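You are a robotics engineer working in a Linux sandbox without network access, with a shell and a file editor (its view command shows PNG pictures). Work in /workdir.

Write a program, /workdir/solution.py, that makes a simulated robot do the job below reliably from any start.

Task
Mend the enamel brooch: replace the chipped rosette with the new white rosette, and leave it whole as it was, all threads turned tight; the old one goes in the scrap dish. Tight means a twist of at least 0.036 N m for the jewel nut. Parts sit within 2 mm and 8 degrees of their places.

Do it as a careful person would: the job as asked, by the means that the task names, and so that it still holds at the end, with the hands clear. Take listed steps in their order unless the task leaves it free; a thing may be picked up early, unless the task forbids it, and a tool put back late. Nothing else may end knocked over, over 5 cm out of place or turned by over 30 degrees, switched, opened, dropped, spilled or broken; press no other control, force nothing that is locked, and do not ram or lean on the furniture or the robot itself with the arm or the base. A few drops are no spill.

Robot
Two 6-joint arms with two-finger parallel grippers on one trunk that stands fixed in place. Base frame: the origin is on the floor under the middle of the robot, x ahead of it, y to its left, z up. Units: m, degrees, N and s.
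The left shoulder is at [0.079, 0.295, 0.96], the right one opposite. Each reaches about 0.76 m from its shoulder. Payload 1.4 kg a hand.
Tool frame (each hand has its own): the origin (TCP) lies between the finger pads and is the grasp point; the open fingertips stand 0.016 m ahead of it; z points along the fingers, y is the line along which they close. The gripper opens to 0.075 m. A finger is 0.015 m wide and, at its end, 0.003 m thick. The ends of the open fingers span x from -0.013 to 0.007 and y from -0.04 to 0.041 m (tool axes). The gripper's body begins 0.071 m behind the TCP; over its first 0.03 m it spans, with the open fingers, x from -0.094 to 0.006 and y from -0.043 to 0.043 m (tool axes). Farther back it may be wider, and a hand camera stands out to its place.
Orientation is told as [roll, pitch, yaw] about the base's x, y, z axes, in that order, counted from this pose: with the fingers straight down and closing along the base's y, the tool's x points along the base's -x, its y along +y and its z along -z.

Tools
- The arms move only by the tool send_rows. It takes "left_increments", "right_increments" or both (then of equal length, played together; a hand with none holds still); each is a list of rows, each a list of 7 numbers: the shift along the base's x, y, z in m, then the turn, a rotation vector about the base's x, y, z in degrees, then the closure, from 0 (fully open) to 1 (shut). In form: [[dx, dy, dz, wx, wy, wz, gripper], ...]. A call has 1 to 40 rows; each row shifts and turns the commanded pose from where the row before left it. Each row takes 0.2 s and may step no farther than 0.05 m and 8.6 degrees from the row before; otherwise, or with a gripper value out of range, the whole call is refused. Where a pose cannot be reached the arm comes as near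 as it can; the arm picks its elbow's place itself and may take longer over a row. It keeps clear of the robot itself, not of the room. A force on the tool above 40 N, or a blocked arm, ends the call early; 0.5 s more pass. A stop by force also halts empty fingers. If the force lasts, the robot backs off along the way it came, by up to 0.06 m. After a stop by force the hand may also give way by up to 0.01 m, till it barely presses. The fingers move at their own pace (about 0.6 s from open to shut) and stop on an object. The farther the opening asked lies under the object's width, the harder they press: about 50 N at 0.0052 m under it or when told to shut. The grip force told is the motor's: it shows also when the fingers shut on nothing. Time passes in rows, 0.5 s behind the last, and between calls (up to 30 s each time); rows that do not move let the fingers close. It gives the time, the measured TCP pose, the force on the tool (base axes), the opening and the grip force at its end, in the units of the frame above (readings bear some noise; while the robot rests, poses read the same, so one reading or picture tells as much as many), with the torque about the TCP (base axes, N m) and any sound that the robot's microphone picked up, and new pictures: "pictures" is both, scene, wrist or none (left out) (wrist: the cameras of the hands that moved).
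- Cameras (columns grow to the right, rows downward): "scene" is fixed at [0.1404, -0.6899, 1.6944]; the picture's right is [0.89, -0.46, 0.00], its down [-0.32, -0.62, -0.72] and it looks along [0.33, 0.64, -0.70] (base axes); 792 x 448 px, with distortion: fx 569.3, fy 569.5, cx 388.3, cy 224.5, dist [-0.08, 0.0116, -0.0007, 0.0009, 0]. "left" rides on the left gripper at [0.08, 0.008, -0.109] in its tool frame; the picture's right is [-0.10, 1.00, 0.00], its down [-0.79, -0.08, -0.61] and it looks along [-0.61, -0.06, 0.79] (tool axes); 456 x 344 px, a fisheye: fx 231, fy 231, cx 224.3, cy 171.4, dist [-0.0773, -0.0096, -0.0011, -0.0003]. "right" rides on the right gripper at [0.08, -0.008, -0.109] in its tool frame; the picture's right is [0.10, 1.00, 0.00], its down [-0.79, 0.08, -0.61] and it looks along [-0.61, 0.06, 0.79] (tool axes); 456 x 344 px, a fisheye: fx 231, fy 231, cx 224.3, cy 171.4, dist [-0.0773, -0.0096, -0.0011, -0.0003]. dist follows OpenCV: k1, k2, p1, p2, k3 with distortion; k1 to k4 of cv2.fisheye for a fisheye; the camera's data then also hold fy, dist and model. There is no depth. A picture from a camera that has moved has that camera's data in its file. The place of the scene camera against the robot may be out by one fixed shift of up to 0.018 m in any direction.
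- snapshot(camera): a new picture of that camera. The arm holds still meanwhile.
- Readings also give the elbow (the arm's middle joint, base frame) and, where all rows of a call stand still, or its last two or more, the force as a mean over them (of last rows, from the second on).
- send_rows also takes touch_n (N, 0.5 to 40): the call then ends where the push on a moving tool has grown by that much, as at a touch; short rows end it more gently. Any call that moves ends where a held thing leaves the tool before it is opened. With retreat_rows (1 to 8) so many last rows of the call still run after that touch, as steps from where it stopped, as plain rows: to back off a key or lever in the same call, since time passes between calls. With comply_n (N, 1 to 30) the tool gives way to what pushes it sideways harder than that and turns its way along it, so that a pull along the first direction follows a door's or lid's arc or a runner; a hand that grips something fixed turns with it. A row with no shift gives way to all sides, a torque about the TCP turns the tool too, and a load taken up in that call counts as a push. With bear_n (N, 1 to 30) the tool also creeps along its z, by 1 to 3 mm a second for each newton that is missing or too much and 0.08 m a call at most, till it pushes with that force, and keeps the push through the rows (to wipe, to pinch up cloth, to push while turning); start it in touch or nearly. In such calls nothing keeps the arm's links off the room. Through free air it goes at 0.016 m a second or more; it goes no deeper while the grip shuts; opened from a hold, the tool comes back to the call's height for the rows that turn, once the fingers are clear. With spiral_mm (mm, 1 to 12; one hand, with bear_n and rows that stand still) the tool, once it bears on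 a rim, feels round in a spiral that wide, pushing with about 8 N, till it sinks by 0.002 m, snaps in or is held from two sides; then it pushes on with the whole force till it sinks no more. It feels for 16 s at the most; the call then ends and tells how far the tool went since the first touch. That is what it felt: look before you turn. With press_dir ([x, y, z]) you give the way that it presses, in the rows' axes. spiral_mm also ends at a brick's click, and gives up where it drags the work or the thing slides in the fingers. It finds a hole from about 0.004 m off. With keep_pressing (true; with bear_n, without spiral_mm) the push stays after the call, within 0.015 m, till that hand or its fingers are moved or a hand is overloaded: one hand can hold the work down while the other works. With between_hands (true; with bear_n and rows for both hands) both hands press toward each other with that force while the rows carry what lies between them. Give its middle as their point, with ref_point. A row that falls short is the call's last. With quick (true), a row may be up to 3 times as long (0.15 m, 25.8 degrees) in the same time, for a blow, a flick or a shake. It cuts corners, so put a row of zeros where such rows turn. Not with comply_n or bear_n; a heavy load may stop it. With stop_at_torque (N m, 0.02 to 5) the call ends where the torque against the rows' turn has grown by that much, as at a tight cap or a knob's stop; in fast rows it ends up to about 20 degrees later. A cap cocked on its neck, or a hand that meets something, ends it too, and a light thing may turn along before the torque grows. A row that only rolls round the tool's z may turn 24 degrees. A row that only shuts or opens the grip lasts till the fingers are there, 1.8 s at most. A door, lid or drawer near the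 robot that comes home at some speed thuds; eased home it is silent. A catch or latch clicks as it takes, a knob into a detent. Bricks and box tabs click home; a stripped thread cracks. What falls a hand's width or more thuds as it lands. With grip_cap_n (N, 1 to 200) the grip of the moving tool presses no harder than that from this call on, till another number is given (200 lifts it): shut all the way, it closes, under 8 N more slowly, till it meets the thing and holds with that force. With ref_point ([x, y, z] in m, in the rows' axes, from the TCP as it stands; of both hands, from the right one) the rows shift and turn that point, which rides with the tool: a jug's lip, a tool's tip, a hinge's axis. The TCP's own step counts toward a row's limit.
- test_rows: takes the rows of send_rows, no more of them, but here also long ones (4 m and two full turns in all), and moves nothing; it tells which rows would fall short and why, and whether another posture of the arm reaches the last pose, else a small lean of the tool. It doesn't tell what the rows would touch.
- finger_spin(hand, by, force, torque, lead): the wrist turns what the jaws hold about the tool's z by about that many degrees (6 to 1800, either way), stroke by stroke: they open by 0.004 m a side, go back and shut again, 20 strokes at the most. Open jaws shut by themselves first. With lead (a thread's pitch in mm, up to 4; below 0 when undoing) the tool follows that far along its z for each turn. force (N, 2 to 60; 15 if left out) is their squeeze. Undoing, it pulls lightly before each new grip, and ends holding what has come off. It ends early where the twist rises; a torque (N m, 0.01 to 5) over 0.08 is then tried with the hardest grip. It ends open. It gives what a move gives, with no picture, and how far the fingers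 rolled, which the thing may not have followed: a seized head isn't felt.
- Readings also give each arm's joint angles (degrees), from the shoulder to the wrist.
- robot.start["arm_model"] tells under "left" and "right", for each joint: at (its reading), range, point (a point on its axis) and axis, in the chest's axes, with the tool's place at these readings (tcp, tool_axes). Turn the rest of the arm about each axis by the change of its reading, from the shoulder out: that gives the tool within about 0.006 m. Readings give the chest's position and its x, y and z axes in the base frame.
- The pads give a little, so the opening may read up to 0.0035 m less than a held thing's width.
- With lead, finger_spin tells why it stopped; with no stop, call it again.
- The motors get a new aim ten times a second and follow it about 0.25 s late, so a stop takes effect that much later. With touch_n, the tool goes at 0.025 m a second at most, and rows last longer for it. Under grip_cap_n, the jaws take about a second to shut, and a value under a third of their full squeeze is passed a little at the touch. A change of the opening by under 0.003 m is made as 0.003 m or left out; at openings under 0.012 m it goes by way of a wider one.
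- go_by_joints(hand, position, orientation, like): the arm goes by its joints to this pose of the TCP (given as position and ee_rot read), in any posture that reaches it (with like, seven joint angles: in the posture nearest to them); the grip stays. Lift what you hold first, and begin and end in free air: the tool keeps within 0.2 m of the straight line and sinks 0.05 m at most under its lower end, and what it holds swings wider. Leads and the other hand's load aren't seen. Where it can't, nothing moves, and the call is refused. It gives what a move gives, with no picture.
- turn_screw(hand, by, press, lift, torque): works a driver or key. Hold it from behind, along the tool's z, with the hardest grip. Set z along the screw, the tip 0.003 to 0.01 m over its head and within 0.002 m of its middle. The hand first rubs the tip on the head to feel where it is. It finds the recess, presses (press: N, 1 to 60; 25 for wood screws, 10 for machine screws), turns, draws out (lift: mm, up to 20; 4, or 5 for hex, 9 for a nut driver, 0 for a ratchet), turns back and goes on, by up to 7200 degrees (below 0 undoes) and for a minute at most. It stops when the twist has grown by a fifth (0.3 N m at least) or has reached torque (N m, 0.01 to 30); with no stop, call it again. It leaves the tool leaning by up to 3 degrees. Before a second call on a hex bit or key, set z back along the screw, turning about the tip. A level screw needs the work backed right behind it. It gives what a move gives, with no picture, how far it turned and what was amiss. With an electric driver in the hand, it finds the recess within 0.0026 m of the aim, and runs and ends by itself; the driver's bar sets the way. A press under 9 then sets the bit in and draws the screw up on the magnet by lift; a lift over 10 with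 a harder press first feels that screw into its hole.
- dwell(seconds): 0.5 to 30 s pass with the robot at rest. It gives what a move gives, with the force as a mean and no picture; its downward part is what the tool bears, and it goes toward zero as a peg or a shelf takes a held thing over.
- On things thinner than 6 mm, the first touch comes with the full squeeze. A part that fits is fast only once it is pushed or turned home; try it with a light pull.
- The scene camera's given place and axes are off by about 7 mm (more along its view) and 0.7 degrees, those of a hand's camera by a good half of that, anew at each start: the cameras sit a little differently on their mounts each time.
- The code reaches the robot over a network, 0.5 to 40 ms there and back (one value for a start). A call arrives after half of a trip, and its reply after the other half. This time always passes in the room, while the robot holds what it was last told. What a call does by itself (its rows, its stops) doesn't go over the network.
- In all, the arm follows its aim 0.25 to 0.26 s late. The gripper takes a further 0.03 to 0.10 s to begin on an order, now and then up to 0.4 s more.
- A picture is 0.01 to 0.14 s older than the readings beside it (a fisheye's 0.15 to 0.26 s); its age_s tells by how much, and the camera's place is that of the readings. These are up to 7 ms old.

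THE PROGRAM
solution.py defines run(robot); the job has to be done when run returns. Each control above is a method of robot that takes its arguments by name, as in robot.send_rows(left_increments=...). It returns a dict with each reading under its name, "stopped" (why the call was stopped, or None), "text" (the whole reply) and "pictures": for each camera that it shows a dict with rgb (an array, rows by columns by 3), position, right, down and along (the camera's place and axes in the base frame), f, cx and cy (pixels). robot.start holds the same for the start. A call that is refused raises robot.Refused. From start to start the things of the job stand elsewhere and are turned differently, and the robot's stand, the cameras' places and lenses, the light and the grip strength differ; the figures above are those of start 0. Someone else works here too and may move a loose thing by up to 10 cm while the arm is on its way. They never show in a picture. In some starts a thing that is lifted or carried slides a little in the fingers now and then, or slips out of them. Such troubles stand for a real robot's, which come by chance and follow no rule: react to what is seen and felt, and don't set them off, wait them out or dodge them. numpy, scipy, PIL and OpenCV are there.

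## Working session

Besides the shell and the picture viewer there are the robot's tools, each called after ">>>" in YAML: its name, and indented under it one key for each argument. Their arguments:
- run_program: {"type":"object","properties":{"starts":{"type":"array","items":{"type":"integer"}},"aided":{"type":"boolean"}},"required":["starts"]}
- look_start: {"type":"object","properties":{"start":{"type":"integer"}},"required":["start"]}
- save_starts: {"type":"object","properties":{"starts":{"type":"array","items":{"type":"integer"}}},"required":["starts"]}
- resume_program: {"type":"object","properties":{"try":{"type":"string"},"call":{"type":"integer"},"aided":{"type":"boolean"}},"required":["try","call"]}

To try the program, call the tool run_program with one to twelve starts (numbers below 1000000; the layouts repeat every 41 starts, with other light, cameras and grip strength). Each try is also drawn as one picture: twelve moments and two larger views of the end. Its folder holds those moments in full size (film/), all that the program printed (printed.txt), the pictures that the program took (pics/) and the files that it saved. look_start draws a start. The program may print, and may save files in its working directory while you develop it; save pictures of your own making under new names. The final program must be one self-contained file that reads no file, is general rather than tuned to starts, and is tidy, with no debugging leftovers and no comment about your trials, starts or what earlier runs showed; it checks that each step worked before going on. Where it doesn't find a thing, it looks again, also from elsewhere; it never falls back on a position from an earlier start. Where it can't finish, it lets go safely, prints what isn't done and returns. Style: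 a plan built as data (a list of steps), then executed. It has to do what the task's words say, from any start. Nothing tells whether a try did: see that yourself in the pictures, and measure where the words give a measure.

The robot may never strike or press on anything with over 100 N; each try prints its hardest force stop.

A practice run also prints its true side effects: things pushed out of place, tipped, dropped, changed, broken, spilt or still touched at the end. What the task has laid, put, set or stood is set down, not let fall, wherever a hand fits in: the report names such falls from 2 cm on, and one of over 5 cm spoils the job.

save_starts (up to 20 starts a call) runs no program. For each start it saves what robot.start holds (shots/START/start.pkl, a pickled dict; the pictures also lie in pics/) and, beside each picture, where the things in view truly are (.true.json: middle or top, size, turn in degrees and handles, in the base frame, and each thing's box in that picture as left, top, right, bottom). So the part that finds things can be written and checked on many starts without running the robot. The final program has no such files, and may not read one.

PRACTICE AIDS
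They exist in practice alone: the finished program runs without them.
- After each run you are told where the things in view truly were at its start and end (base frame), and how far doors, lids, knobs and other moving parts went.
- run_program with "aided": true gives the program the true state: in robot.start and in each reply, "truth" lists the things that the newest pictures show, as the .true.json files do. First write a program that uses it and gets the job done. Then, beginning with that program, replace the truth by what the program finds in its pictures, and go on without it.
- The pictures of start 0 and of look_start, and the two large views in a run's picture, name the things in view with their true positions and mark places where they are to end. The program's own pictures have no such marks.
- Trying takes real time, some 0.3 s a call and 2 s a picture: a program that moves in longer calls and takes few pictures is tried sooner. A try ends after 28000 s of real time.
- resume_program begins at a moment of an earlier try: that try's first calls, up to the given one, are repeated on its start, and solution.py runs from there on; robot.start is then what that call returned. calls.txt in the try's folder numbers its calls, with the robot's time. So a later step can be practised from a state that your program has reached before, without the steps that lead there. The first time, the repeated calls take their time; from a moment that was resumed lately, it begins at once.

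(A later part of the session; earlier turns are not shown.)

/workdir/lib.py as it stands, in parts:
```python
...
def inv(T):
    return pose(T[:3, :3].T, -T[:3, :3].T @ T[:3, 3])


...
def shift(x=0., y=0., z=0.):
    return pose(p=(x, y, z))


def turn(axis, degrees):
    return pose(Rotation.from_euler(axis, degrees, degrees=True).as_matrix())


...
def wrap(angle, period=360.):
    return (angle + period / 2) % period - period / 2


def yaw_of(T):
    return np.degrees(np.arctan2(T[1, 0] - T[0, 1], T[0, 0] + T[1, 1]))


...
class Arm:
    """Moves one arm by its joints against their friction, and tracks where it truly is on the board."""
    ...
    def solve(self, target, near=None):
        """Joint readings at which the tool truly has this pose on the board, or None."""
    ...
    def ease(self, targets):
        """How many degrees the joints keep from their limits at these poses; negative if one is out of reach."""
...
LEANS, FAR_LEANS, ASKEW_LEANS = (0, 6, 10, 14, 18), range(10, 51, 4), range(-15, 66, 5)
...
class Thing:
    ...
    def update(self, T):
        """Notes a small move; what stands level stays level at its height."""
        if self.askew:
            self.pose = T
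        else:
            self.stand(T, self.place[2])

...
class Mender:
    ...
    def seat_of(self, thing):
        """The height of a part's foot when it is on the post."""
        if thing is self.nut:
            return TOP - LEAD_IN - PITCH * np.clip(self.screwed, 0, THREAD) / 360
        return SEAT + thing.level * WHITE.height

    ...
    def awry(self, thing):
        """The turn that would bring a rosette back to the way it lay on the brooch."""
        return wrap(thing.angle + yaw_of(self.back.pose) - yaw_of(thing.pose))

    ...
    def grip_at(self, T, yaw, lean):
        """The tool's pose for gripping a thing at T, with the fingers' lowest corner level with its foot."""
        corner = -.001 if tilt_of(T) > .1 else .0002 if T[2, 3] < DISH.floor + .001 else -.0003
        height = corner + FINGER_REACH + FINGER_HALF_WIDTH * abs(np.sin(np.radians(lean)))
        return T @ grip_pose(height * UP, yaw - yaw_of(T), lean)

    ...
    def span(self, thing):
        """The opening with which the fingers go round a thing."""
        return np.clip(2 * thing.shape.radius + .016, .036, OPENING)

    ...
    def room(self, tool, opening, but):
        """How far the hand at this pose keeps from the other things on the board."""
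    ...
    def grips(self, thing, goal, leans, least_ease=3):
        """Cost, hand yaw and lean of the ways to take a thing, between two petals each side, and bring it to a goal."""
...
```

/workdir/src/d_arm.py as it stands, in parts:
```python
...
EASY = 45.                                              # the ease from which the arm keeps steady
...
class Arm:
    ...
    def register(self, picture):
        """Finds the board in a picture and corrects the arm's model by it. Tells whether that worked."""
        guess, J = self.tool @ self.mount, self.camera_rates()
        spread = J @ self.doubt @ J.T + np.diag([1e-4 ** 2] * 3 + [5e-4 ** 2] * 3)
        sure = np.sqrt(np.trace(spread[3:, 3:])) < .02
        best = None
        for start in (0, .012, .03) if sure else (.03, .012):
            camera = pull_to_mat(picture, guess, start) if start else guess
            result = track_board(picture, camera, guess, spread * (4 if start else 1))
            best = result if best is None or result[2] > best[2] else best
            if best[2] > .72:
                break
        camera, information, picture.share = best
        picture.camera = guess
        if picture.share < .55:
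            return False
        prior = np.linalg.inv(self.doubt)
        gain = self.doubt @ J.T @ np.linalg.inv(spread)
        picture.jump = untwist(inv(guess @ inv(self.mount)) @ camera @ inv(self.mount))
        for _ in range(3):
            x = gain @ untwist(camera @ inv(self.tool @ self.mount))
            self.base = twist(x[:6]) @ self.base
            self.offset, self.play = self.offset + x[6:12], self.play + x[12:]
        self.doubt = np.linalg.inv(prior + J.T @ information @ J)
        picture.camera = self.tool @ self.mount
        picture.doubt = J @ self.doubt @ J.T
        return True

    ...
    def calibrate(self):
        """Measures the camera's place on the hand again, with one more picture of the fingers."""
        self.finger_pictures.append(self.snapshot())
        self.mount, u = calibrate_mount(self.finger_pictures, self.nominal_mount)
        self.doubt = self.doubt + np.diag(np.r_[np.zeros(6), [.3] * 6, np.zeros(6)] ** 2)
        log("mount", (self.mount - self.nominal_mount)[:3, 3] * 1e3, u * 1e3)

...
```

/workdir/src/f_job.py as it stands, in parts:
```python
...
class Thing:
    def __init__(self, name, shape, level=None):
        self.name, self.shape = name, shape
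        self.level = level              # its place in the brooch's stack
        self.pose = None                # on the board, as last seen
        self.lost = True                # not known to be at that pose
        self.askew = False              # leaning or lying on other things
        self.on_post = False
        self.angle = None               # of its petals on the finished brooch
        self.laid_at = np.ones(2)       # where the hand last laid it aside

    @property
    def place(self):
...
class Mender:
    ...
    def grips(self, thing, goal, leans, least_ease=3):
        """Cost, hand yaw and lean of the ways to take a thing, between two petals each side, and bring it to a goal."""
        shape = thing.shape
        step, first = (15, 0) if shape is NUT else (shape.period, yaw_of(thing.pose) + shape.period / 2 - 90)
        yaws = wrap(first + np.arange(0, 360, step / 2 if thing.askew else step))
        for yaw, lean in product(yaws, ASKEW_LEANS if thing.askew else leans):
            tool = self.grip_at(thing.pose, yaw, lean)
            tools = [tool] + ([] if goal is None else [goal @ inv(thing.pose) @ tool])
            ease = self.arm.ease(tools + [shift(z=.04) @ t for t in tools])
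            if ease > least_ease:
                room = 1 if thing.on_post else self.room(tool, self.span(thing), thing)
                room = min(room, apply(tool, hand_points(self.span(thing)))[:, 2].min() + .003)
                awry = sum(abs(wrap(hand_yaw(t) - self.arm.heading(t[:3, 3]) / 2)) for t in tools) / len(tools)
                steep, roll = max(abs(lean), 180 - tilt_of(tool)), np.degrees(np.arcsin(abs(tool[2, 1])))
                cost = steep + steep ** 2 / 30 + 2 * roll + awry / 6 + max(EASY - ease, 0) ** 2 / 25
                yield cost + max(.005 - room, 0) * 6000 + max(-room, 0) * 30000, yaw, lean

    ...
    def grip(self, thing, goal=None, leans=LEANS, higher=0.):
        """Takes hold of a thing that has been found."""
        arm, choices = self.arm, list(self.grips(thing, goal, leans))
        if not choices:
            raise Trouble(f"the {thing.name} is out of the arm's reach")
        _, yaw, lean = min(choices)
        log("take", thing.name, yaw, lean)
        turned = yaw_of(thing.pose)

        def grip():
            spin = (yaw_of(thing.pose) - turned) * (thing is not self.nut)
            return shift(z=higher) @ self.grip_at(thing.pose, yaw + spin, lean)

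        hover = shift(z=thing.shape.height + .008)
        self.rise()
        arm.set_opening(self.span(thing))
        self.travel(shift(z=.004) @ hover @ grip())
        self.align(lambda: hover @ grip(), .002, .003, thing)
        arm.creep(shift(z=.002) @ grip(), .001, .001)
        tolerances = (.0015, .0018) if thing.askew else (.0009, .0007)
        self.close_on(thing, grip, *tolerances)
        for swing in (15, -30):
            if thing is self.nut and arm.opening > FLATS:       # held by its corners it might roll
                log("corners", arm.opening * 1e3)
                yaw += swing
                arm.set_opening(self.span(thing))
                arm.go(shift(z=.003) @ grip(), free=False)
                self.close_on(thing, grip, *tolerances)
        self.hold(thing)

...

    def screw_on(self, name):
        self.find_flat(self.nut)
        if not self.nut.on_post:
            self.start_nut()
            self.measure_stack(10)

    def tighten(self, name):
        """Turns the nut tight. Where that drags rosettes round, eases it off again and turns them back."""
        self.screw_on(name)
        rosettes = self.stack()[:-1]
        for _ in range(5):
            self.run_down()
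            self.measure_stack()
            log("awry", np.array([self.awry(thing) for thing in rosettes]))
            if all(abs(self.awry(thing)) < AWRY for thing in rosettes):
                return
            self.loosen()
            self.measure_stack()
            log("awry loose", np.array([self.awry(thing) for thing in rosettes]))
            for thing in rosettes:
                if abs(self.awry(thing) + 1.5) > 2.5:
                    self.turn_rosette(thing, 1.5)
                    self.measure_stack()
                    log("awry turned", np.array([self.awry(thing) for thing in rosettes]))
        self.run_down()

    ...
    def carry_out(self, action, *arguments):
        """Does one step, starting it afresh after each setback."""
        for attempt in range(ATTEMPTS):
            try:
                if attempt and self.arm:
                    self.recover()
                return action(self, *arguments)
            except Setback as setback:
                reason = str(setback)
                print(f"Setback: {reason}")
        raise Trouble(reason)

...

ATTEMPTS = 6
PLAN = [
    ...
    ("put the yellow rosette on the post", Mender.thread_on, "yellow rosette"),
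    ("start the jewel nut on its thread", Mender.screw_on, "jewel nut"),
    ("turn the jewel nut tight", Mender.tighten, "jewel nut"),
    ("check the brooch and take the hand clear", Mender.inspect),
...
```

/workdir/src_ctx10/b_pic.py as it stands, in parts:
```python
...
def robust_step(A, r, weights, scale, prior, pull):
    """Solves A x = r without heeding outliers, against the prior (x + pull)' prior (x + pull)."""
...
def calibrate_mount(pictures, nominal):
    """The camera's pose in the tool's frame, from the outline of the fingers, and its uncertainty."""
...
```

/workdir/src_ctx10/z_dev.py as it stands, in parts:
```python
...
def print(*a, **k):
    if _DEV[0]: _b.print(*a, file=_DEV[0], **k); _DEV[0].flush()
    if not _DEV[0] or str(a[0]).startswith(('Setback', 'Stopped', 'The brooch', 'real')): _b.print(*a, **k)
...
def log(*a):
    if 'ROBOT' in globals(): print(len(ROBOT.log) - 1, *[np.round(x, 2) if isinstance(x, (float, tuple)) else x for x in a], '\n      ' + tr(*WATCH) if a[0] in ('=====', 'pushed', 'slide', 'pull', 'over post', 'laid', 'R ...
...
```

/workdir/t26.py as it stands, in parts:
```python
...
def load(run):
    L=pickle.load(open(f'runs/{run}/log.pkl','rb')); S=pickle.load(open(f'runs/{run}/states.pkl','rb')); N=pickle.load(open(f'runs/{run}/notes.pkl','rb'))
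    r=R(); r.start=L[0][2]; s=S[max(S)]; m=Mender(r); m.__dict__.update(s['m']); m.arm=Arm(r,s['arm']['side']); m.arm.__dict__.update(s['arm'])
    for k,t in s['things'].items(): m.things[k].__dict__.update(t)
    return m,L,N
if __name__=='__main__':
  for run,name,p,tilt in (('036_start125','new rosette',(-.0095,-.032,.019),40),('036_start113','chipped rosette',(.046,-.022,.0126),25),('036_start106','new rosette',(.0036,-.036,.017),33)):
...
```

```bash
cd /workdir && cat src/b_pic.py src/c_board.py
```

```text
# ---------------------------------------------------------------- pictures

class Picture:
    """A picture of a fisheye hand camera. `camera` is its pose in the board's frame, once known."""

    def __init__(self, data, opening):
        self.rgb = data["rgb"].astype(np.float32)
        self.focal = np.array([data["f"], data.get("fy", data["f"])])
        self.middle = np.array([data["cx"], data["cy"]])
        self.dist = np.asarray(data["dist"], float)
        self.opening = opening
        self.camera = None
        self.hidden = np.zeros(self.rgb.shape[:2], bool)      # by the hand
        self.covered = self.hidden                            # the board, by the things on it

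    def _bend(self, t):
        k, t2 = self.dist, t * t
        return 1 + t2 * (k[0] + t2 * (k[1] + t2 * (k[2] + t2 * k[3])))

    def project(self, camera, points):
        c = apply(inv(camera), points)
        r = np.hypot(c[..., 0], c[..., 1]) + 1e-12
        t = np.arctan2(r, c[..., 2])
        bent = np.where(t < 1.5, t * self._bend(t), 9.)
        return c[..., :2] * (bent / r)[..., None] * self.focal + self.middle

    def rays(self, pixels):
        m = (np.asarray(pixels, float) - self.middle) / self.focal
        d = np.hypot(m[..., 0], m[..., 1]) + 1e-12
        t = d
        for _ in range(12):
            t = np.minimum(d / self._bend(t), 1.5)
        return np.concatenate([m * (np.sin(t) / d)[..., None], np.cos(t)[..., None]], -1)

    def on_plane(self, camera, rays, z=0.):
        d = rays @ camera[:3, :3].T
        return camera[:2, 3] + d[..., :2] * ((camera[2, 3] - z) / np.maximum(-d[..., 2], 1e-3))[..., None]

    def sample(self, image, pixels, how=cv2.INTER_CUBIC):
        pixels = np.asarray(pixels, np.float32)
        return cv2.remap(image, pixels[..., 0], pixels[..., 1], how)

    def shows(self, pixels, covered=False):
        size = np.array(self.hidden.shape[::-1])
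        ij = np.clip(np.round(pixels).astype(int), 0, size - 1)
        return ~(self.hidden | covered)[ij[..., 1], ij[..., 0]]

    def outline(self, camera, points):
        """Mask of the pixels that the convex body with these corners covers."""
        t = np.linspace(0, 1, 4)[:, None, None, None]
        points = (points[None, :, None] * t + points[None, None, :] * (1 - t)).reshape(-1, 3)
        mask = np.zeros(self.hidden.shape, np.uint8)
        hull = cv2.convexHull(np.round(self.project(camera, points)).astype(np.int32))
        return cv2.fillConvexPoly(mask, hull, 1) > 0

    def hide_hand(self, mount, margin):
        """Marks the gripper and the dark rim of the lens as showing nothing of the scene."""
        v, u = np.indices(self.hidden.shape)
        mask = np.hypot(u - self.middle[0], v - self.middle[1]) > .98 * self.focal[0]
        mask |= v > self.project(mount, np.array([.008, 0, -.062]))[1]
        for side in (1, -1):
            for body in FINGER_BODIES:
                mask |= self.outline(mount, (body + [0, self.opening / 2, 0]) * [1, side, 1])
        self.hidden = grow(mask, margin)
        self.hidden[:4] = self.hidden[-4:] = self.hidden[:, :4] = self.hidden[:, -4:] = True

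    def edge_normals(self, camera, points, outward, along):
        """Where these edge points lie in the picture, and the picture's direction across each edge."""
        uv = self.project(camera, points)
        n = unit((self.project(camera, points + 1e-4 * along) - uv)[:, ::-1] * [1, -1])
        side = ((self.project(camera, points + 1e-4 * outward) - uv) * n).sum(1)
        return uv, n * np.where(side < 0, -1, 1)[:, None]

    def slopes(self, image, uv, n, reach):
        """The image's rise across each edge, at half-pixel steps up to `reach` pixels to either side."""
        s = np.arange(-reach - 1.5, reach + 1.51, .5)
        across, along = n[:, None] * s[None, :, None], n[:, ::-1] * [1, -1]
        profile = sum(self.sample(image, (uv + k * along)[:, None] + across) for k in (-.8, 0, .8)) / 3
        return s[2:-2], profile[:, 4:] - profile[:, :-4]

    def jacobian(self, camera, points, n):
        """How far the points move along n (pixels) when the camera is moved by a small twist."""
        uv = self.project(camera, points)
        g = np.stack([((self.project(camera, points + 1e-6 * e) - uv) * n).sum(1) for e in np.eye(3)], 1) / 1e-6
        return -np.hstack([g, np.cross(points, g)])

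    def balance(self, grey_points):
        """Takes out the colour cast and evens the brightness, by points that are known to be grey."""
        pixels = self.project(self.camera, grey_points)
        pixels = pixels[self.shows(pixels, self.covered)]
        if len(pixels) > 10:
            grey = np.median(self.sample(self.rgb, pixels[None])[0], 0)
            self.rgb = self.rgb * (np.sqrt(100 * grey.mean()) / grey).astype(np.float32)

    def warmth(self):
        """Near 0 for what is grey or white, over 0.2 for wood and gold."""
        soft = cv2.GaussianBlur(self.rgb, (0, 0), .8)
        return (soft[..., 0] - soft[..., 2]) / (soft[..., 0] + soft[..., 2] + 10)


def grow(mask, pixels):
    kernel = cv2.getStructuringElement(cv2.MORPH_ELLIPSE, (2 * pixels + 1,) * 2)
    return cv2.dilate(mask.astype(np.uint8), kernel) > 0


def peaks(steps, slopes):
    """Place and height of the steepest rise in each row; the height is 0 where there is no peak."""
    rows, k = np.arange(len(slopes)), np.argmax(slopes[:, 1:-1], 1) + 1
    a, b, c = slopes[rows, k - 1], slopes[rows, k], slopes[rows, k + 1]
    place = steps[k] + .25 * np.clip((a - c) / np.minimum(a - 2 * b + c, -1e-6), -2, 2)
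    return place, np.where((b >= a) & (b >= c), b, 0)


def robust_step(A, r, weights, scale, prior, pull):
    """Solves A x = r without heeding outliers, against the prior (x + pull)' prior (x + pull)."""
    x = np.zeros(A.shape[1])
    for _ in range(6):
        w = weights / (1 + ((r - A @ x) / scale) ** 2)
        H = A.T @ (A * w[:, None])
        x = np.linalg.solve(H + prior, A.T @ (w * r) - prior @ pull)
    return x, H


# ---------------------------------------------------------------- the camera's place on the hand

# One finger in the tool's frame, with y counted from its gripping face.
FINGER_BODIES = [
    np.array([[.0065, 0, .0154], [.0065, .003, .0154], [-.006, 0, .0154], [.0055, .0078, -.010],
              [.0055, 0, -.010], [-.027, 0, -.010]]),
    np.array([[.0055, .0078, -.010], [.0055, 0, -.010], [-.027, 0, -.010], [.0055, .034, -.072],
              [.0055, 0, -.072], [-.09, 0, -.072]])]


def finger_edges(opening):
    """Points on the outline of both fingers, with the outward and the lengthwise direction."""
    z, t = np.linspace(.0124, -.0306, 22), np.linspace(0, 1, 16)
    back = np.c_[0 * z + .0055, np.interp(z, [-.0306, -.0102, .0124], [.01607, .0076, .00358]), z]
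    face = np.c_[-.0065 - .03 * t, np.interp(t, [0, .35, 1], [-.0002, -.0003, .0008]), .0139 - .036 * t]
    points = np.vstack([back, face, [.0064, .0013, .0154]]) + [0, opening / 2, 0]
    outward = np.repeat([[0, 1., 0], [0, -1, 0], [1, 0, 0]], [22, 16, 1], 0)
    along = np.repeat([[0, .3, -1], [-.6, 0, -.72], [0, 1, 0]], [22, 16, 1], 0)
    return [np.vstack([a, a * [1, -1, 1]]) for a in (points, outward, along)]


def calibrate_mount(pictures, nominal):
    """The camera's pose in the tool's frame, from the outline of the fingers, and its uncertainty."""
    def contrast(picture, mount, reach):
        points, outward, along = finger_edges(picture.opening)
        uv, n = picture.edge_normals(mount, points, outward, along)
        steps, slopes = picture.slopes(picture.rgb, uv, n, reach)
        return picture.jacobian(mount, points, n), steps, np.linalg.norm(slopes, axis=2)

    line = np.arange(-.013, .0131, .001)
    shifts = np.stack(np.meshgrid(line, line, line), -1).reshape(-1, 3)
    score = -.5 * (shifts ** 2).sum(1) / .0035 ** 2
    for picture in pictures:
        A, steps, slopes = contrast(picture, nominal, 22)
        edge = np.tanh(slopes / 25) - np.tanh(np.roll(slopes, 6, 1) / 25)
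        k = np.clip(np.round((shifts @ A[:, :3].T - steps[0]) * 2).astype(int), 0, len(steps) - 1)
        score += edge[np.arange(len(A)), k].sum(1)
    mount = shift(*shifts[np.argmax(score)]) @ nominal
    prior = np.diag([1 / .0035 ** 2] * 3 + [1 / .005 ** 2] * 3) * .5 ** 2
    for reach, scale in ((4, 1.5), (3, .8), (2, .5), (2, .3), (2, .3)):
        found = [contrast(picture, mount, reach) for picture in pictures]
        r, height = np.hstack([peaks(steps, slopes) for _, steps, slopes in found])
        weights = (height > 9) * height ** 2 / (height ** 2 + 25 ** 2)
        x, H = robust_step(np.vstack([f[0] for f in found]), r, weights, scale, prior, untwist(mount @ inv(nominal)))
        mount = twist(x) @ mount
    return mount, .5 * np.sqrt(np.trace(np.linalg.inv(H + prior)[:3, :3]))


# ---------------------------------------------------------------- the board

MAT = np.array([.104, .244])            # half sizes of the grey mat
BOARD = np.array([.1093, .2497])        # half sizes of the wooden board under it
MAT_THICKNESS = .0013
PEGS = np.array([[-.04, .17], [.05, .095], [.05, .17], [-.04, .095]])
PEG_RADIUS, PEG_HEIGHT = .012, .008
BLOCK, BLOCK_HEIGHT = .024, .024        # half size and height of the block that holds the brooch
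BLOCK_CORNERS = np.array(list(product((-BLOCK, BLOCK), (-BLOCK, BLOCK), (0, BLOCK_HEIGHT))))
MAT_POINTS = np.array([[x, y, 0] for x in np.linspace(-.09, .09, 7) for y in np.linspace(-.22, .22, 15)])
BENCH_HEIGHTS = (.76, .72, .80, .68, .84)

# Colour mixes in which the edges of the mat, the board, a peg and the block are clean steps.
EDGE_MIXES = np.array([[1, 0, -.55], [0, -1, 0], [1, 0, -1], [1, 0, -1]], np.float32)
EDGE_WEIGHTS = np.array([1, 1, 2, 1.5])
EDGE_BLUR = np.array([-.45, .3, .2, .1])    # pixels by which blur shifts these edges


def board_edges(eye):
    """Points on the board's edges as seen from `eye`: place, rising side, direction and kind."""
    found = []

    def line(a, b, rising, kind, count):
        t = (np.arange(count)[:, None] + .5) / count
        a, b = np.array(a, float), np.array(b, float)
        found.append((a + t * (b - a), np.tile(rising, (count, 1)), np.tile(unit(b - a), (count, 1)), [kind] * count))

    for s in (1, -1):
        for (x, y), kind in ((MAT, 0), (BOARD, 1)):
            for a, b, rising, count in (((s * x, -y), (s * x, y), (s, 0), 80), ((-x, s * y), (x, s * y), (0, s), 34)):
                beyond = np.dot(eye[:2] - a, rising) > 0
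                if not (kind and beyond):
                    z = -MAT_THICKNESS * (kind or beyond)
                    line((*a, z), (*b, z), (*rising, 0), kind, count)
        if s * eye[0] > .06:
            line((s * BLOCK, -.022, 0), (s * BLOCK, .022, 0), (-s, 0, 0), 3, 20)
        if s * eye[1] > .06:
            line((-.022, s * BLOCK, 0), (.022, s * BLOCK, 0), (0, -s, 0), 3, 20)
    for peg in PEGS:
        away = np.arctan2(peg[1] - eye[1], peg[0] - eye[0])
        for angles, z in ((np.linspace(-1.4, 1.4, 16), PEG_HEIGHT), (np.pi + np.linspace(-1.3, 1.3, 6), 0)):
            u = ring(away + angles)
            found.append((np.r_[peg, z] + PEG_RADIUS * u, -u, np.cross(UP, u), [2] * len(u)))
    return [np.concatenate(column) for column in zip(*found)]


def track_board(picture, camera, guess, spread):
    """Refines the camera's pose on the board's edges, given a guess and its covariance.

    Returns the pose, its information matrix and the share of the edge points that agree with it.
    """
    images = [picture.rgb @ mix for mix in EDGE_MIXES]
    noise = .6
    prior = np.linalg.inv(spread) * noise ** 2
    for reach, scale in ((7, 3), (5, 1.5), (3, 1), (2, .6), (2, .35), (1.5, .25)):
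        points, rising, along, kind = board_edges(camera[:3, 3])
        uv, n = picture.edge_normals(camera, points, rising, along)
        seen = picture.shows(uv, picture.covered) & ((kind != 1) | (reach < 4))
        r, height = np.zeros((2, len(uv)))
        for k in np.unique(kind[seen]):
            these = seen & (kind == k)
            r[these], height[these] = peaks(*picture.slopes(images[k], uv[these], n[these], reach))
        r -= EDGE_BLUR[kind]
        good = height > np.where(kind == 3, 8, 12)
        if good.sum() < 25:
            return guess, np.zeros((6, 6)), 0.
        A = picture.jacobian(camera, points[good], n[good])
        x, H = robust_step(A, r[good], EDGE_WEIGHTS[kind[good]], scale, prior, untwist(camera @ inv(guess)))
        camera = twist(x) @ camera
    agree = np.zeros(len(uv), bool)
    agree[good] = np.abs(r[good] - A @ x) < .7
    on_pegs = agree[seen & (kind == 2)]
    return camera, H / noise ** 2, min(agree[seen].mean(), on_pegs.mean() + .2 if len(on_pegs) > 15 else 1)


def pull_to_mat(picture, guess, start):
    """Draws a rough camera pose (`start` metres off) onto the mat's border and the pegs."""
    warmth = cv2.GaussianBlur(np.clip(picture.warmth(), 0, .28), (0, 0), .7)
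    border = (warmth < .14) & grow(warmth >= .14, 1) & ~picture.hidden
    uv = np.argwhere(border)[:, ::-1].astype(float)
    n = unit(np.stack([cv2.Sobel(warmth, cv2.CV_32F, *d)[border] for d in ((1, 0), (0, 1))], 1))
    rays, beside = picture.rays(uv), picture.rays(uv + n)
    sides, half = np.array([[-1., 0], [1, 0], [0, -1], [0, 1]]), np.repeat(MAT, 2)
    at_eye = np.eye(6)
    at_eye[:3, 3:] = -np.cross(np.eye(3), guess[:3, 3]).T
    prior = at_eye.T @ np.diag([1 / .02 ** 2] * 3 + [1 / .08 ** 2] * 3) @ at_eye
    camera = guess
    for tolerance in np.geomspace(start, .002, 10):
        at = picture.on_plane(camera, rays)
        step = picture.on_plane(camera, beside) - at
        facing, k = unit(step), np.argmax(step @ sides.T, 1)
        rising = sides[k]
        off = (at * rising).sum(1) - half[k]
        good = ((facing * rising).sum(1) > .9) & (np.abs(off) < 2 * tolerance)
        good &= (np.abs(at) < MAT + 2 * tolerance).all(1) & (np.linalg.norm(step, axis=1) < .008)
        points = np.c_[at - off[:, None] * rising, 0 * off]
        radial = picture.on_plane(camera, rays, PEG_HEIGHT / 2)[:, None] - PEGS[:3]
        miss = np.linalg.norm(radial + unit(facing)[:, None] * PEG_RADIUS, axis=2)
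        j = np.argmin(miss, 1)
        on_peg = (miss.min(1) < 2 * tolerance + .003) & ~good
        points[on_peg] = np.c_[PEGS[j] - facing * PEG_RADIUS, 0 * off + PEG_HEIGHT / 2][on_peg]
        rising = np.where(on_peg[:, None], facing, rising)
        off = np.where(on_peg, np.maximum(miss.min(1) - .002, 0), off)
        good |= on_peg
        if good.sum() < 30:
            break
        rising = np.c_[rising, 0 * off][good]
        q, across = picture.edge_normals(camera, points[good], rising, np.cross(UP, rising))
        A, w = picture.jacobian(camera, points[good], across), 1 / (1 + (off[good] / tolerance) ** 2) ** 2
        r = ((uv[good] - q) * across).sum(1)
        x, _ = robust_step(A, r, w, 1e3, prior * (tolerance / .001) ** 2, untwist(camera @ inv(guess)))
        camera = twist(x) @ camera
    return camera


def board_guesses(picture, camera):
    """Likely poses of the board in the frame in which the camera's pose is given, the best first."""
    cell, band = .006, .024
    grey = np.where(picture.warmth() < .14, 1., -1.).astype(np.float32) * ~picture.hidden
    x, y = np.meshgrid(np.arange(-.1, 1.1, cell), np.arange(-.8, .8, cell), indexing="ij")
    u = np.stack(np.meshgrid(*[np.arange(-50, 51) * cell] * 2, indexing="ij"), -1)
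    found = []
    for height in BENCH_HEIGHTS:
        top = picture.sample(grey, picture.project(camera, np.stack([x, y, 0 * x + height], -1)), cv2.INTER_LINEAR)
        for yaw in range(-90, 90, 5):
            outside = (np.abs(u @ turn("z", yaw)[:2, :2]) - MAT).max(-1)
            template = np.select([outside < -band, outside < 0, outside < band], [.3, 1, -1.3], 0).astype(np.float32)
            score = cv2.filter2D(top, -1, template, borderType=cv2.BORDER_CONSTANT)
            best = np.unravel_index(np.argmax(score), score.shape)
            found.append((score[best] * (1 - abs(height - BENCH_HEIGHTS[0])), x[best], y[best], height, yaw))
    found.sort(reverse=True)
    return [shift(*f[1:4]) @ turn("z", f[4] + flip) for f in found[:6] for flip in (0, 180)]
```

```bash
cd /workdir && cp -r src src_ctx11 && cat t26.py && cat > t36.py <<'EOF'
import sys,pickle,numpy as np
import lib
from lib import *
lib.log=lambda *a:None
def state(run,i):
    L=pickle.load(open(f'runs/{run}/log.pkl','rb')); S=pickle.load(open(f'runs/{run}/states.pkl','rb'))
    s=S[i]
    class R: start=L[0][2]; Refused=Exception
    m=Mender(R()); m.__dict__.update(s['m']); m.held=None
    m.arm=Arm(m.robot,s['arm']['side']); m.arm.__dict__.update(s['arm'])
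    for k,t in s['things'].items(): m.things[k].__dict__.update(t)
    return m
if __name__=='__main__':
    m=state(sys.argv[1],int(sys.argv[2])); t=m.things[sys.argv[3]]
    goal=None
    if not t.on_post:
        yaw=yaw_of(t.pose)+m.awry(t)+4+t.level; goal=shift(z=m.seat_of(t))@turn('z',yaw)
    for c,y,l in sorted(m.grips(t,goal,LEANS))[:10]:
        tool=m.grip_at(t.pose,y,l); tools=[tool]+([] if goal is None else [goal@inv(t.pose)@tool])
        q=[m.arm.solve(x) for x in tools]
        print(round(c,1),round(y),l,'ease',round(m.arm.ease(tools+[shift(z=.04)@x for x in tools])),'room',round(m.room(tool,m.span(t),t)*1e3,1),[np.round(x).astype(int) for x in q])
EOF
python3 t36.py 042_start341 553 "yellow rosette"; python3 t36.py 042_start341 225 "yellow rosette"; grep -n "=====\|take \|Setback" runs/042_start338/dev.txt | head -60
```

```text
import pickle,sys,numpy as np,lib
from lib import *
lib.log=lambda *a:None
np.set_printoptions(precision=1,suppress=True,linewidth=200)
class R: Refused=Exception
def load(run):
    L=pickle.load(open(f'runs/{run}/log.pkl','rb')); S=pickle.load(open(f'runs/{run}/states.pkl','rb')); N=pickle.load(open(f'runs/{run}/notes.pkl','rb'))
    r=R(); r.start=L[0][2]; s=S[max(S)]; m=Mender(r); m.__dict__.update(s['m']); m.arm=Arm(r,s['arm']['side']); m.arm.__dict__.update(s['arm'])
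    for k,t in s['things'].items(): m.things[k].__dict__.update(t)
    return m,L,N
if __name__=='__main__':
  for run,name,p,tilt in (('036_start125','new rosette',(-.0095,-.032,.019),40),('036_start113','chipped rosette',(.046,-.022,.0126),25),('036_start106','new rosette',(.0036,-.036,.017),33)):
    m,L,N=load(run); t=m.things[name]
    T=[k['things'][name] for n,a,k in N if a[0]=='look'][-1]
    d=unit(np.array([p[0],p[1],0])) if run.endswith('113') else np.array([0,-1.,0])
    if run.endswith('113'): d=np.array([1.,0,0])
    T=pose(Rotation.from_rotvec(np.cross(UP,d)*np.radians(tilt)).as_matrix(),p)@turn('z',10)
    print(run,m.arm.side,'heading',round(m.arm.heading(T[:3,3])), m.arm.limits.T)
    for yaw in wrap(yaw_of(T)+22.5-90+np.arange(0,360,45)):
        print(round(yaw),[ (round(m.arm.ease([m.grip_at(T,yaw,l)])),round(m.arm.ease([shift(z=.04)@m.grip_at(T,yaw,l)])),round(m.arm.ease([m.grip_at(shift(*p[:2]),yaw,l)]))) for l in (-40,-25,-10,10,25,40)])
31.3 -85 0 ease 26 room 18.9 [array([ 17,  45,  89,  48,  90, 103]), array([ 22,  61,  51,  71,  90, 106])]
33.6 35 18 ease 40 room 18.7 [array([ 23,  41,  98,  27,  86, -12]), array([26, 54, 64, 47, 87, -9])]
35.1 35 14 ease 29 room 16.5 [array([ 23,  44,  92,  34,  87, -11]), array([27, 59, 53, 56, 87, -9])]
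42.0 -25 18 ease 32 room 11.3 [array([ 25,  42,  94,  35, 103,  48]), array([ 28,  58,  56,  58, 104,  51])]
46.2 -25 14 ease 23 room 10.9 [array([ 23,  45,  90,  39, 100,  48]), array([ 27,  61,  49,  64, 100,  50])]
61.7 95 18 ease 23 room 9.9 [array([ 21,  45,  89,  44,  72, -73]), array([ 25,  61,  49,  66,  73, -70])]
65.0 95 14 ease 17 room 8.1 [array([ 23,  46,  87,  45,  76, -71]), array([ 26,  63,  45,  70,  77, -69])]
65.5 35 10 ease 10 room 14.4 [array([ 23,  47,  85,  41,  88, -11]), array([27, 66, 40, 67, 88, -9])]
69.8 -25 10 ease 10 room 10.5 [array([22, 47, 85, 44, 97, 47]), array([26, 66, 39, 70, 97, 49])]
92.3 95 10 ease 5 room 6.2 [array([ 25,  47,  85,  47,  80, -70]), array([ 28,  66,  39,  73,  80, -68])]
32.5 29 18 ease 40 room 1.8 [array([26, 54, 64, 47, 89, -2])]
35.5 29 14 ease 27 room 1.8 [array([27, 60, 53, 57, 89, -2])]
47.8 -31 18 ease 28 room 1.8 [array([ 28,  59,  53,  61, 105,  58])]
55.1 -31 14 ease 19 room 1.8 [array([ 27,  63,  46,  66, 102,  57])]
57.5 89 18 ease 25 room 1.8 [array([ 25,  60,  51,  64,  74, -62])]
65.0 89 14 ease 17 room 1.8 [array([ 26,  63,  45,  68,  77, -62])]
86.4 -91 0 ease 3 room 2.1 [array([ 22,  60,  53,  70,  90, 113])]
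1:0 ===== choose_arm 
3:1 ===== survey 
25:19 ===== lay_aside jewel nut 
277:287 ===== lay_aside yellow rosette 
285:289 take yellow rosette -25.8 18 
335:348 ===== lay_aside pink rosette 
342:350 take pink rosette -28.09 18 
401:419 ===== scrap chipped rosette 
408:421 take chipped rosette -20.48 18 
475:488 ===== thread_on new rosette 
478:488 take new rosette -12.39 18 
506:Setback: stopped in row 8 (left hand): the held thing left the tool; the commanded pose is now the measured one
515:524 take new rosette -74.24 -15 
552:562 take new rosette -75.74 14 
576:Setback: stopped in row 7 (left hand): the held thing left the tool; the commanded pose is now the measured one
585:594 take new rosette -75.84 18 
609:Setback: stopped in row 6 (left hand): the held thing left the tool; the commanded pose is now the measured one
618:623 take new rosette -82.04 18 
646:Setback: stopped in row 8 (left hand): the held thing left the tool; the commanded pose is now the measured one
655:658 take new rosette 34.1 0 
735:Setback: stopped in row 1 (left hand): the held thing left the tool; the commanded pose is now the measured one
744:936 take new rosette 88.2 -15 
793:990 take new rosette 91.24 0 
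864:1065 ===== thread_on pink rosette 
867:1065 take pink rosette -27.81 18 
930:1126 ===== thread_on yellow rosette 
933:1126 take yellow rosette -27.0 18 
987:1176 ===== screw_on jewel nut 
990:1176 take jewel nut -15.0 26 
1060:1235 ===== tighten jewel nut 
1308:1479 take new rosette -30.33 18 
1358:1521 take yellow rosette -10.59 18 
1505:1662 ===== inspect 
```

```bash
cd /workdir && python3 - <<'EOF'
import re
p='src/f_job.py'; s=open(p).read()
def rep(a,b):
    global s
    assert s.count(a)==1,(s.count(a),a)
    s=s.replace(a,b)
rep("""        self.laid_at = np.ones(2)       # where the hand last laid it aside
""","""        self.laid_at = np.ones(2)       # where the hand last laid it aside
        self.grip_yaws = []             # the hand's yaws with which it has been taken in this step
""")
rep("""                cost = steep + steep ** 2 / 30 + 2 * roll + awry / 6 + max(EASY - ease, 0) ** 2 / 25
""","""                cost = steep + steep ** 2 / 30 + 2 * roll + awry / 5 + max(EASY - ease, 0) ** 2 / 20
                cost += 10 * sum(abs(wrap(yaw - before)) < 20 for before in thing.grip_yaws)
""")
rep("""        log("take", thing.name, yaw, lean)
""","""        log("take", thing.name, yaw, lean)
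        thing.grip_yaws.append(yaw)
""")
rep('''        """Does one step, starting it afresh after each setback."""
''','''        """Does one step, starting it afresh after each setback."""
        for thing in self.things.values():
            thing.grip_yaws.clear()
''')
rep("ATTEMPTS = 6","ATTEMPTS = 9")
open(p,'w').write(s)

p='src/d_arm.py'; s=open(p).read()
rep("self.mount, u = calibrate_mount(","self.mount = calibrate_mount(")
rep("""[:3, 3] * 1e3, u * 1e3)""","""[:3, 3] * 1e3)""")
rep("        picture.doubt = J @ self.doubt @ J.T\n","")
open(p,'w').write(s)
p='src/c_board.py'; s=open(p).read()
if 'def calibrate_mount' not in s: p='src/b_pic.py'; s=open(p).read()
rep("from the outline of the fingers, and its uncertainty.","from the outline of the fingers.")
rep("        x, H = robust_step(np.vstack([f[0]","        x, _ = robust_step(np.vstack([f[0]")
rep("    return mount, .5 * np.sqrt(np.trace(np.linalg.inv(H + prior)[:3, :3]))","    return mount")
open(p,'w').write(s)
EOF
cat > final.sh <<'EOF'
#!/bin/bash
# the finished program: the sources without their logging lines
cd /workdir
cat src/[a-y]_*.py | grep -vE '^\s*(log(_[a-z]+)?\(|picture\.jump = )' | python3 -c "
import sys,re
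s=sys.stdin.read()
s=re.sub(r'\n{4,}','\n\n\n',s).rstrip('\n')+'\n'
open('${1:-solution.py}','w').write(s)"
python3 -m py_compile ${1:-solution.py}
EOF
chmod +x final.sh; ./build.sh; ./final.sh clean.py; wc -l clean.py; awk 'length>120' clean.py; grep -n "log\b\|jump\|truth\|open(" clean.py
python3 t36.py 042_start341 553 "yellow rosette" 2>&1 | tail -3
python3 - <<'EOF'
import ast,re,collections
src=open('/workdir/clean.py').read(); t=ast.parse(src)
# names defined but never used
defs=[]
for n in ast.walk(t):
    if isinstance(n,(ast.FunctionDef,ast.ClassDef)): defs.append(n.name)
for n in t.body:
    if isinstance(n,ast.Assign):
        for x in ast.walk(n.targets[0]):
            if isinstance(x,ast.Name): defs.append(x.id)
for d in set(defs):
    if len(re.findall(r'\b'+d+r'\b',src))<2: print('unused',d)
attrs=collections.defaultdict(lambda:[0,0])
for n in ast.walk(t):
    if isinstance(n,ast.Attribute): attrs[n.attr][isinstance(n.ctx,ast.Load)]+=1
print('write-only attrs',[a for a,(w,r) in attrs.items() if w and not r])
for f in ast.walk(t):
    if isinstance(f,ast.FunctionDef):
        st={x.id for x in ast.walk(f) if isinstance(x,ast.Name) and isinstance(x.ctx,ast.Store)}|{a.arg for a in f.args.args}
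        ld={x.id for x in ast.walk(f) if isinstance(x,ast.Name) and isinstance(x.ctx,ast.Load)}
        u=st-ld-{'_','self'}
        if u: print(f.name,u)
EOF
```

```text
1922 clean.py
943:        grey = np.log(cv2.GaussianBlur(picture.rgb[..., 1], (0, 0), .6) + 20)
78.3 35 10 ease 10 room 14.4 [array([ 23,  47,  85,  41,  88, -11]), array([27, 66, 40, 67, 88, -9])]
83.6 -25 10 ease 10 room 10.5 [array([22, 47, 85, 44, 97, 47]), array([26, 66, 39, 70, 97, 49])]
111.3 95 10 ease 5 room 6.2 [array([ 25,  47,  85,  47,  80, -70]), array([ 28,  66,  39,  73,  80, -68])]
unused run
write-only attrs []
edges {'eye'}
likely_poses {'covered', 'ray', 'picture'}
edges {'eye'}
edges {'eye'}
screw_on {'name'}
```

```bash
cd /workdir && python3 - <<'EOF'
p='src/f_job.py'; s=open(p).read()
def rep(a,b):
    global s
    assert s.count(a)==1,(s.count(a),a)
    s=s.replace(a,b)
rep("def screw_on(self, name):","def screw_on(self):")
rep("def tighten(self, name):","def tighten(self):")
rep("self.screw_on(name)","self.screw_on()")
rep('Mender.screw_on, "jewel nut")','Mender.screw_on)')
rep('Mender.tighten, "jewel nut")','Mender.tighten)')
open(p,'w').write(s)
EOF
./build.sh; sed -i 's/^    return m$/    return m/' t36.py; python3 t36.py 042_start341 553 "yellow rosette" | head -4
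```

```text
34.6 35 18 ease 40 room 18.7 [array([ 23,  41,  98,  27,  86, -12]), array([26, 54, 64, 47, 87, -9])]
38.4 -85 0 ease 26 room 18.9 [array([ 17,  45,  89,  48,  90, 103]), array([ 22,  61,  51,  71,  90, 106])]
38.6 35 14 ease 29 room 16.5 [array([ 23,  44,  92,  34,  87, -11]), array([27, 59, 53, 56, 87, -9])]
45.0 -25 18 ease 32 room 11.3 [array([ 25,  42,  94,  35, 103,  48]), array([ 28,  58,  56,  58, 104,  51])]
```

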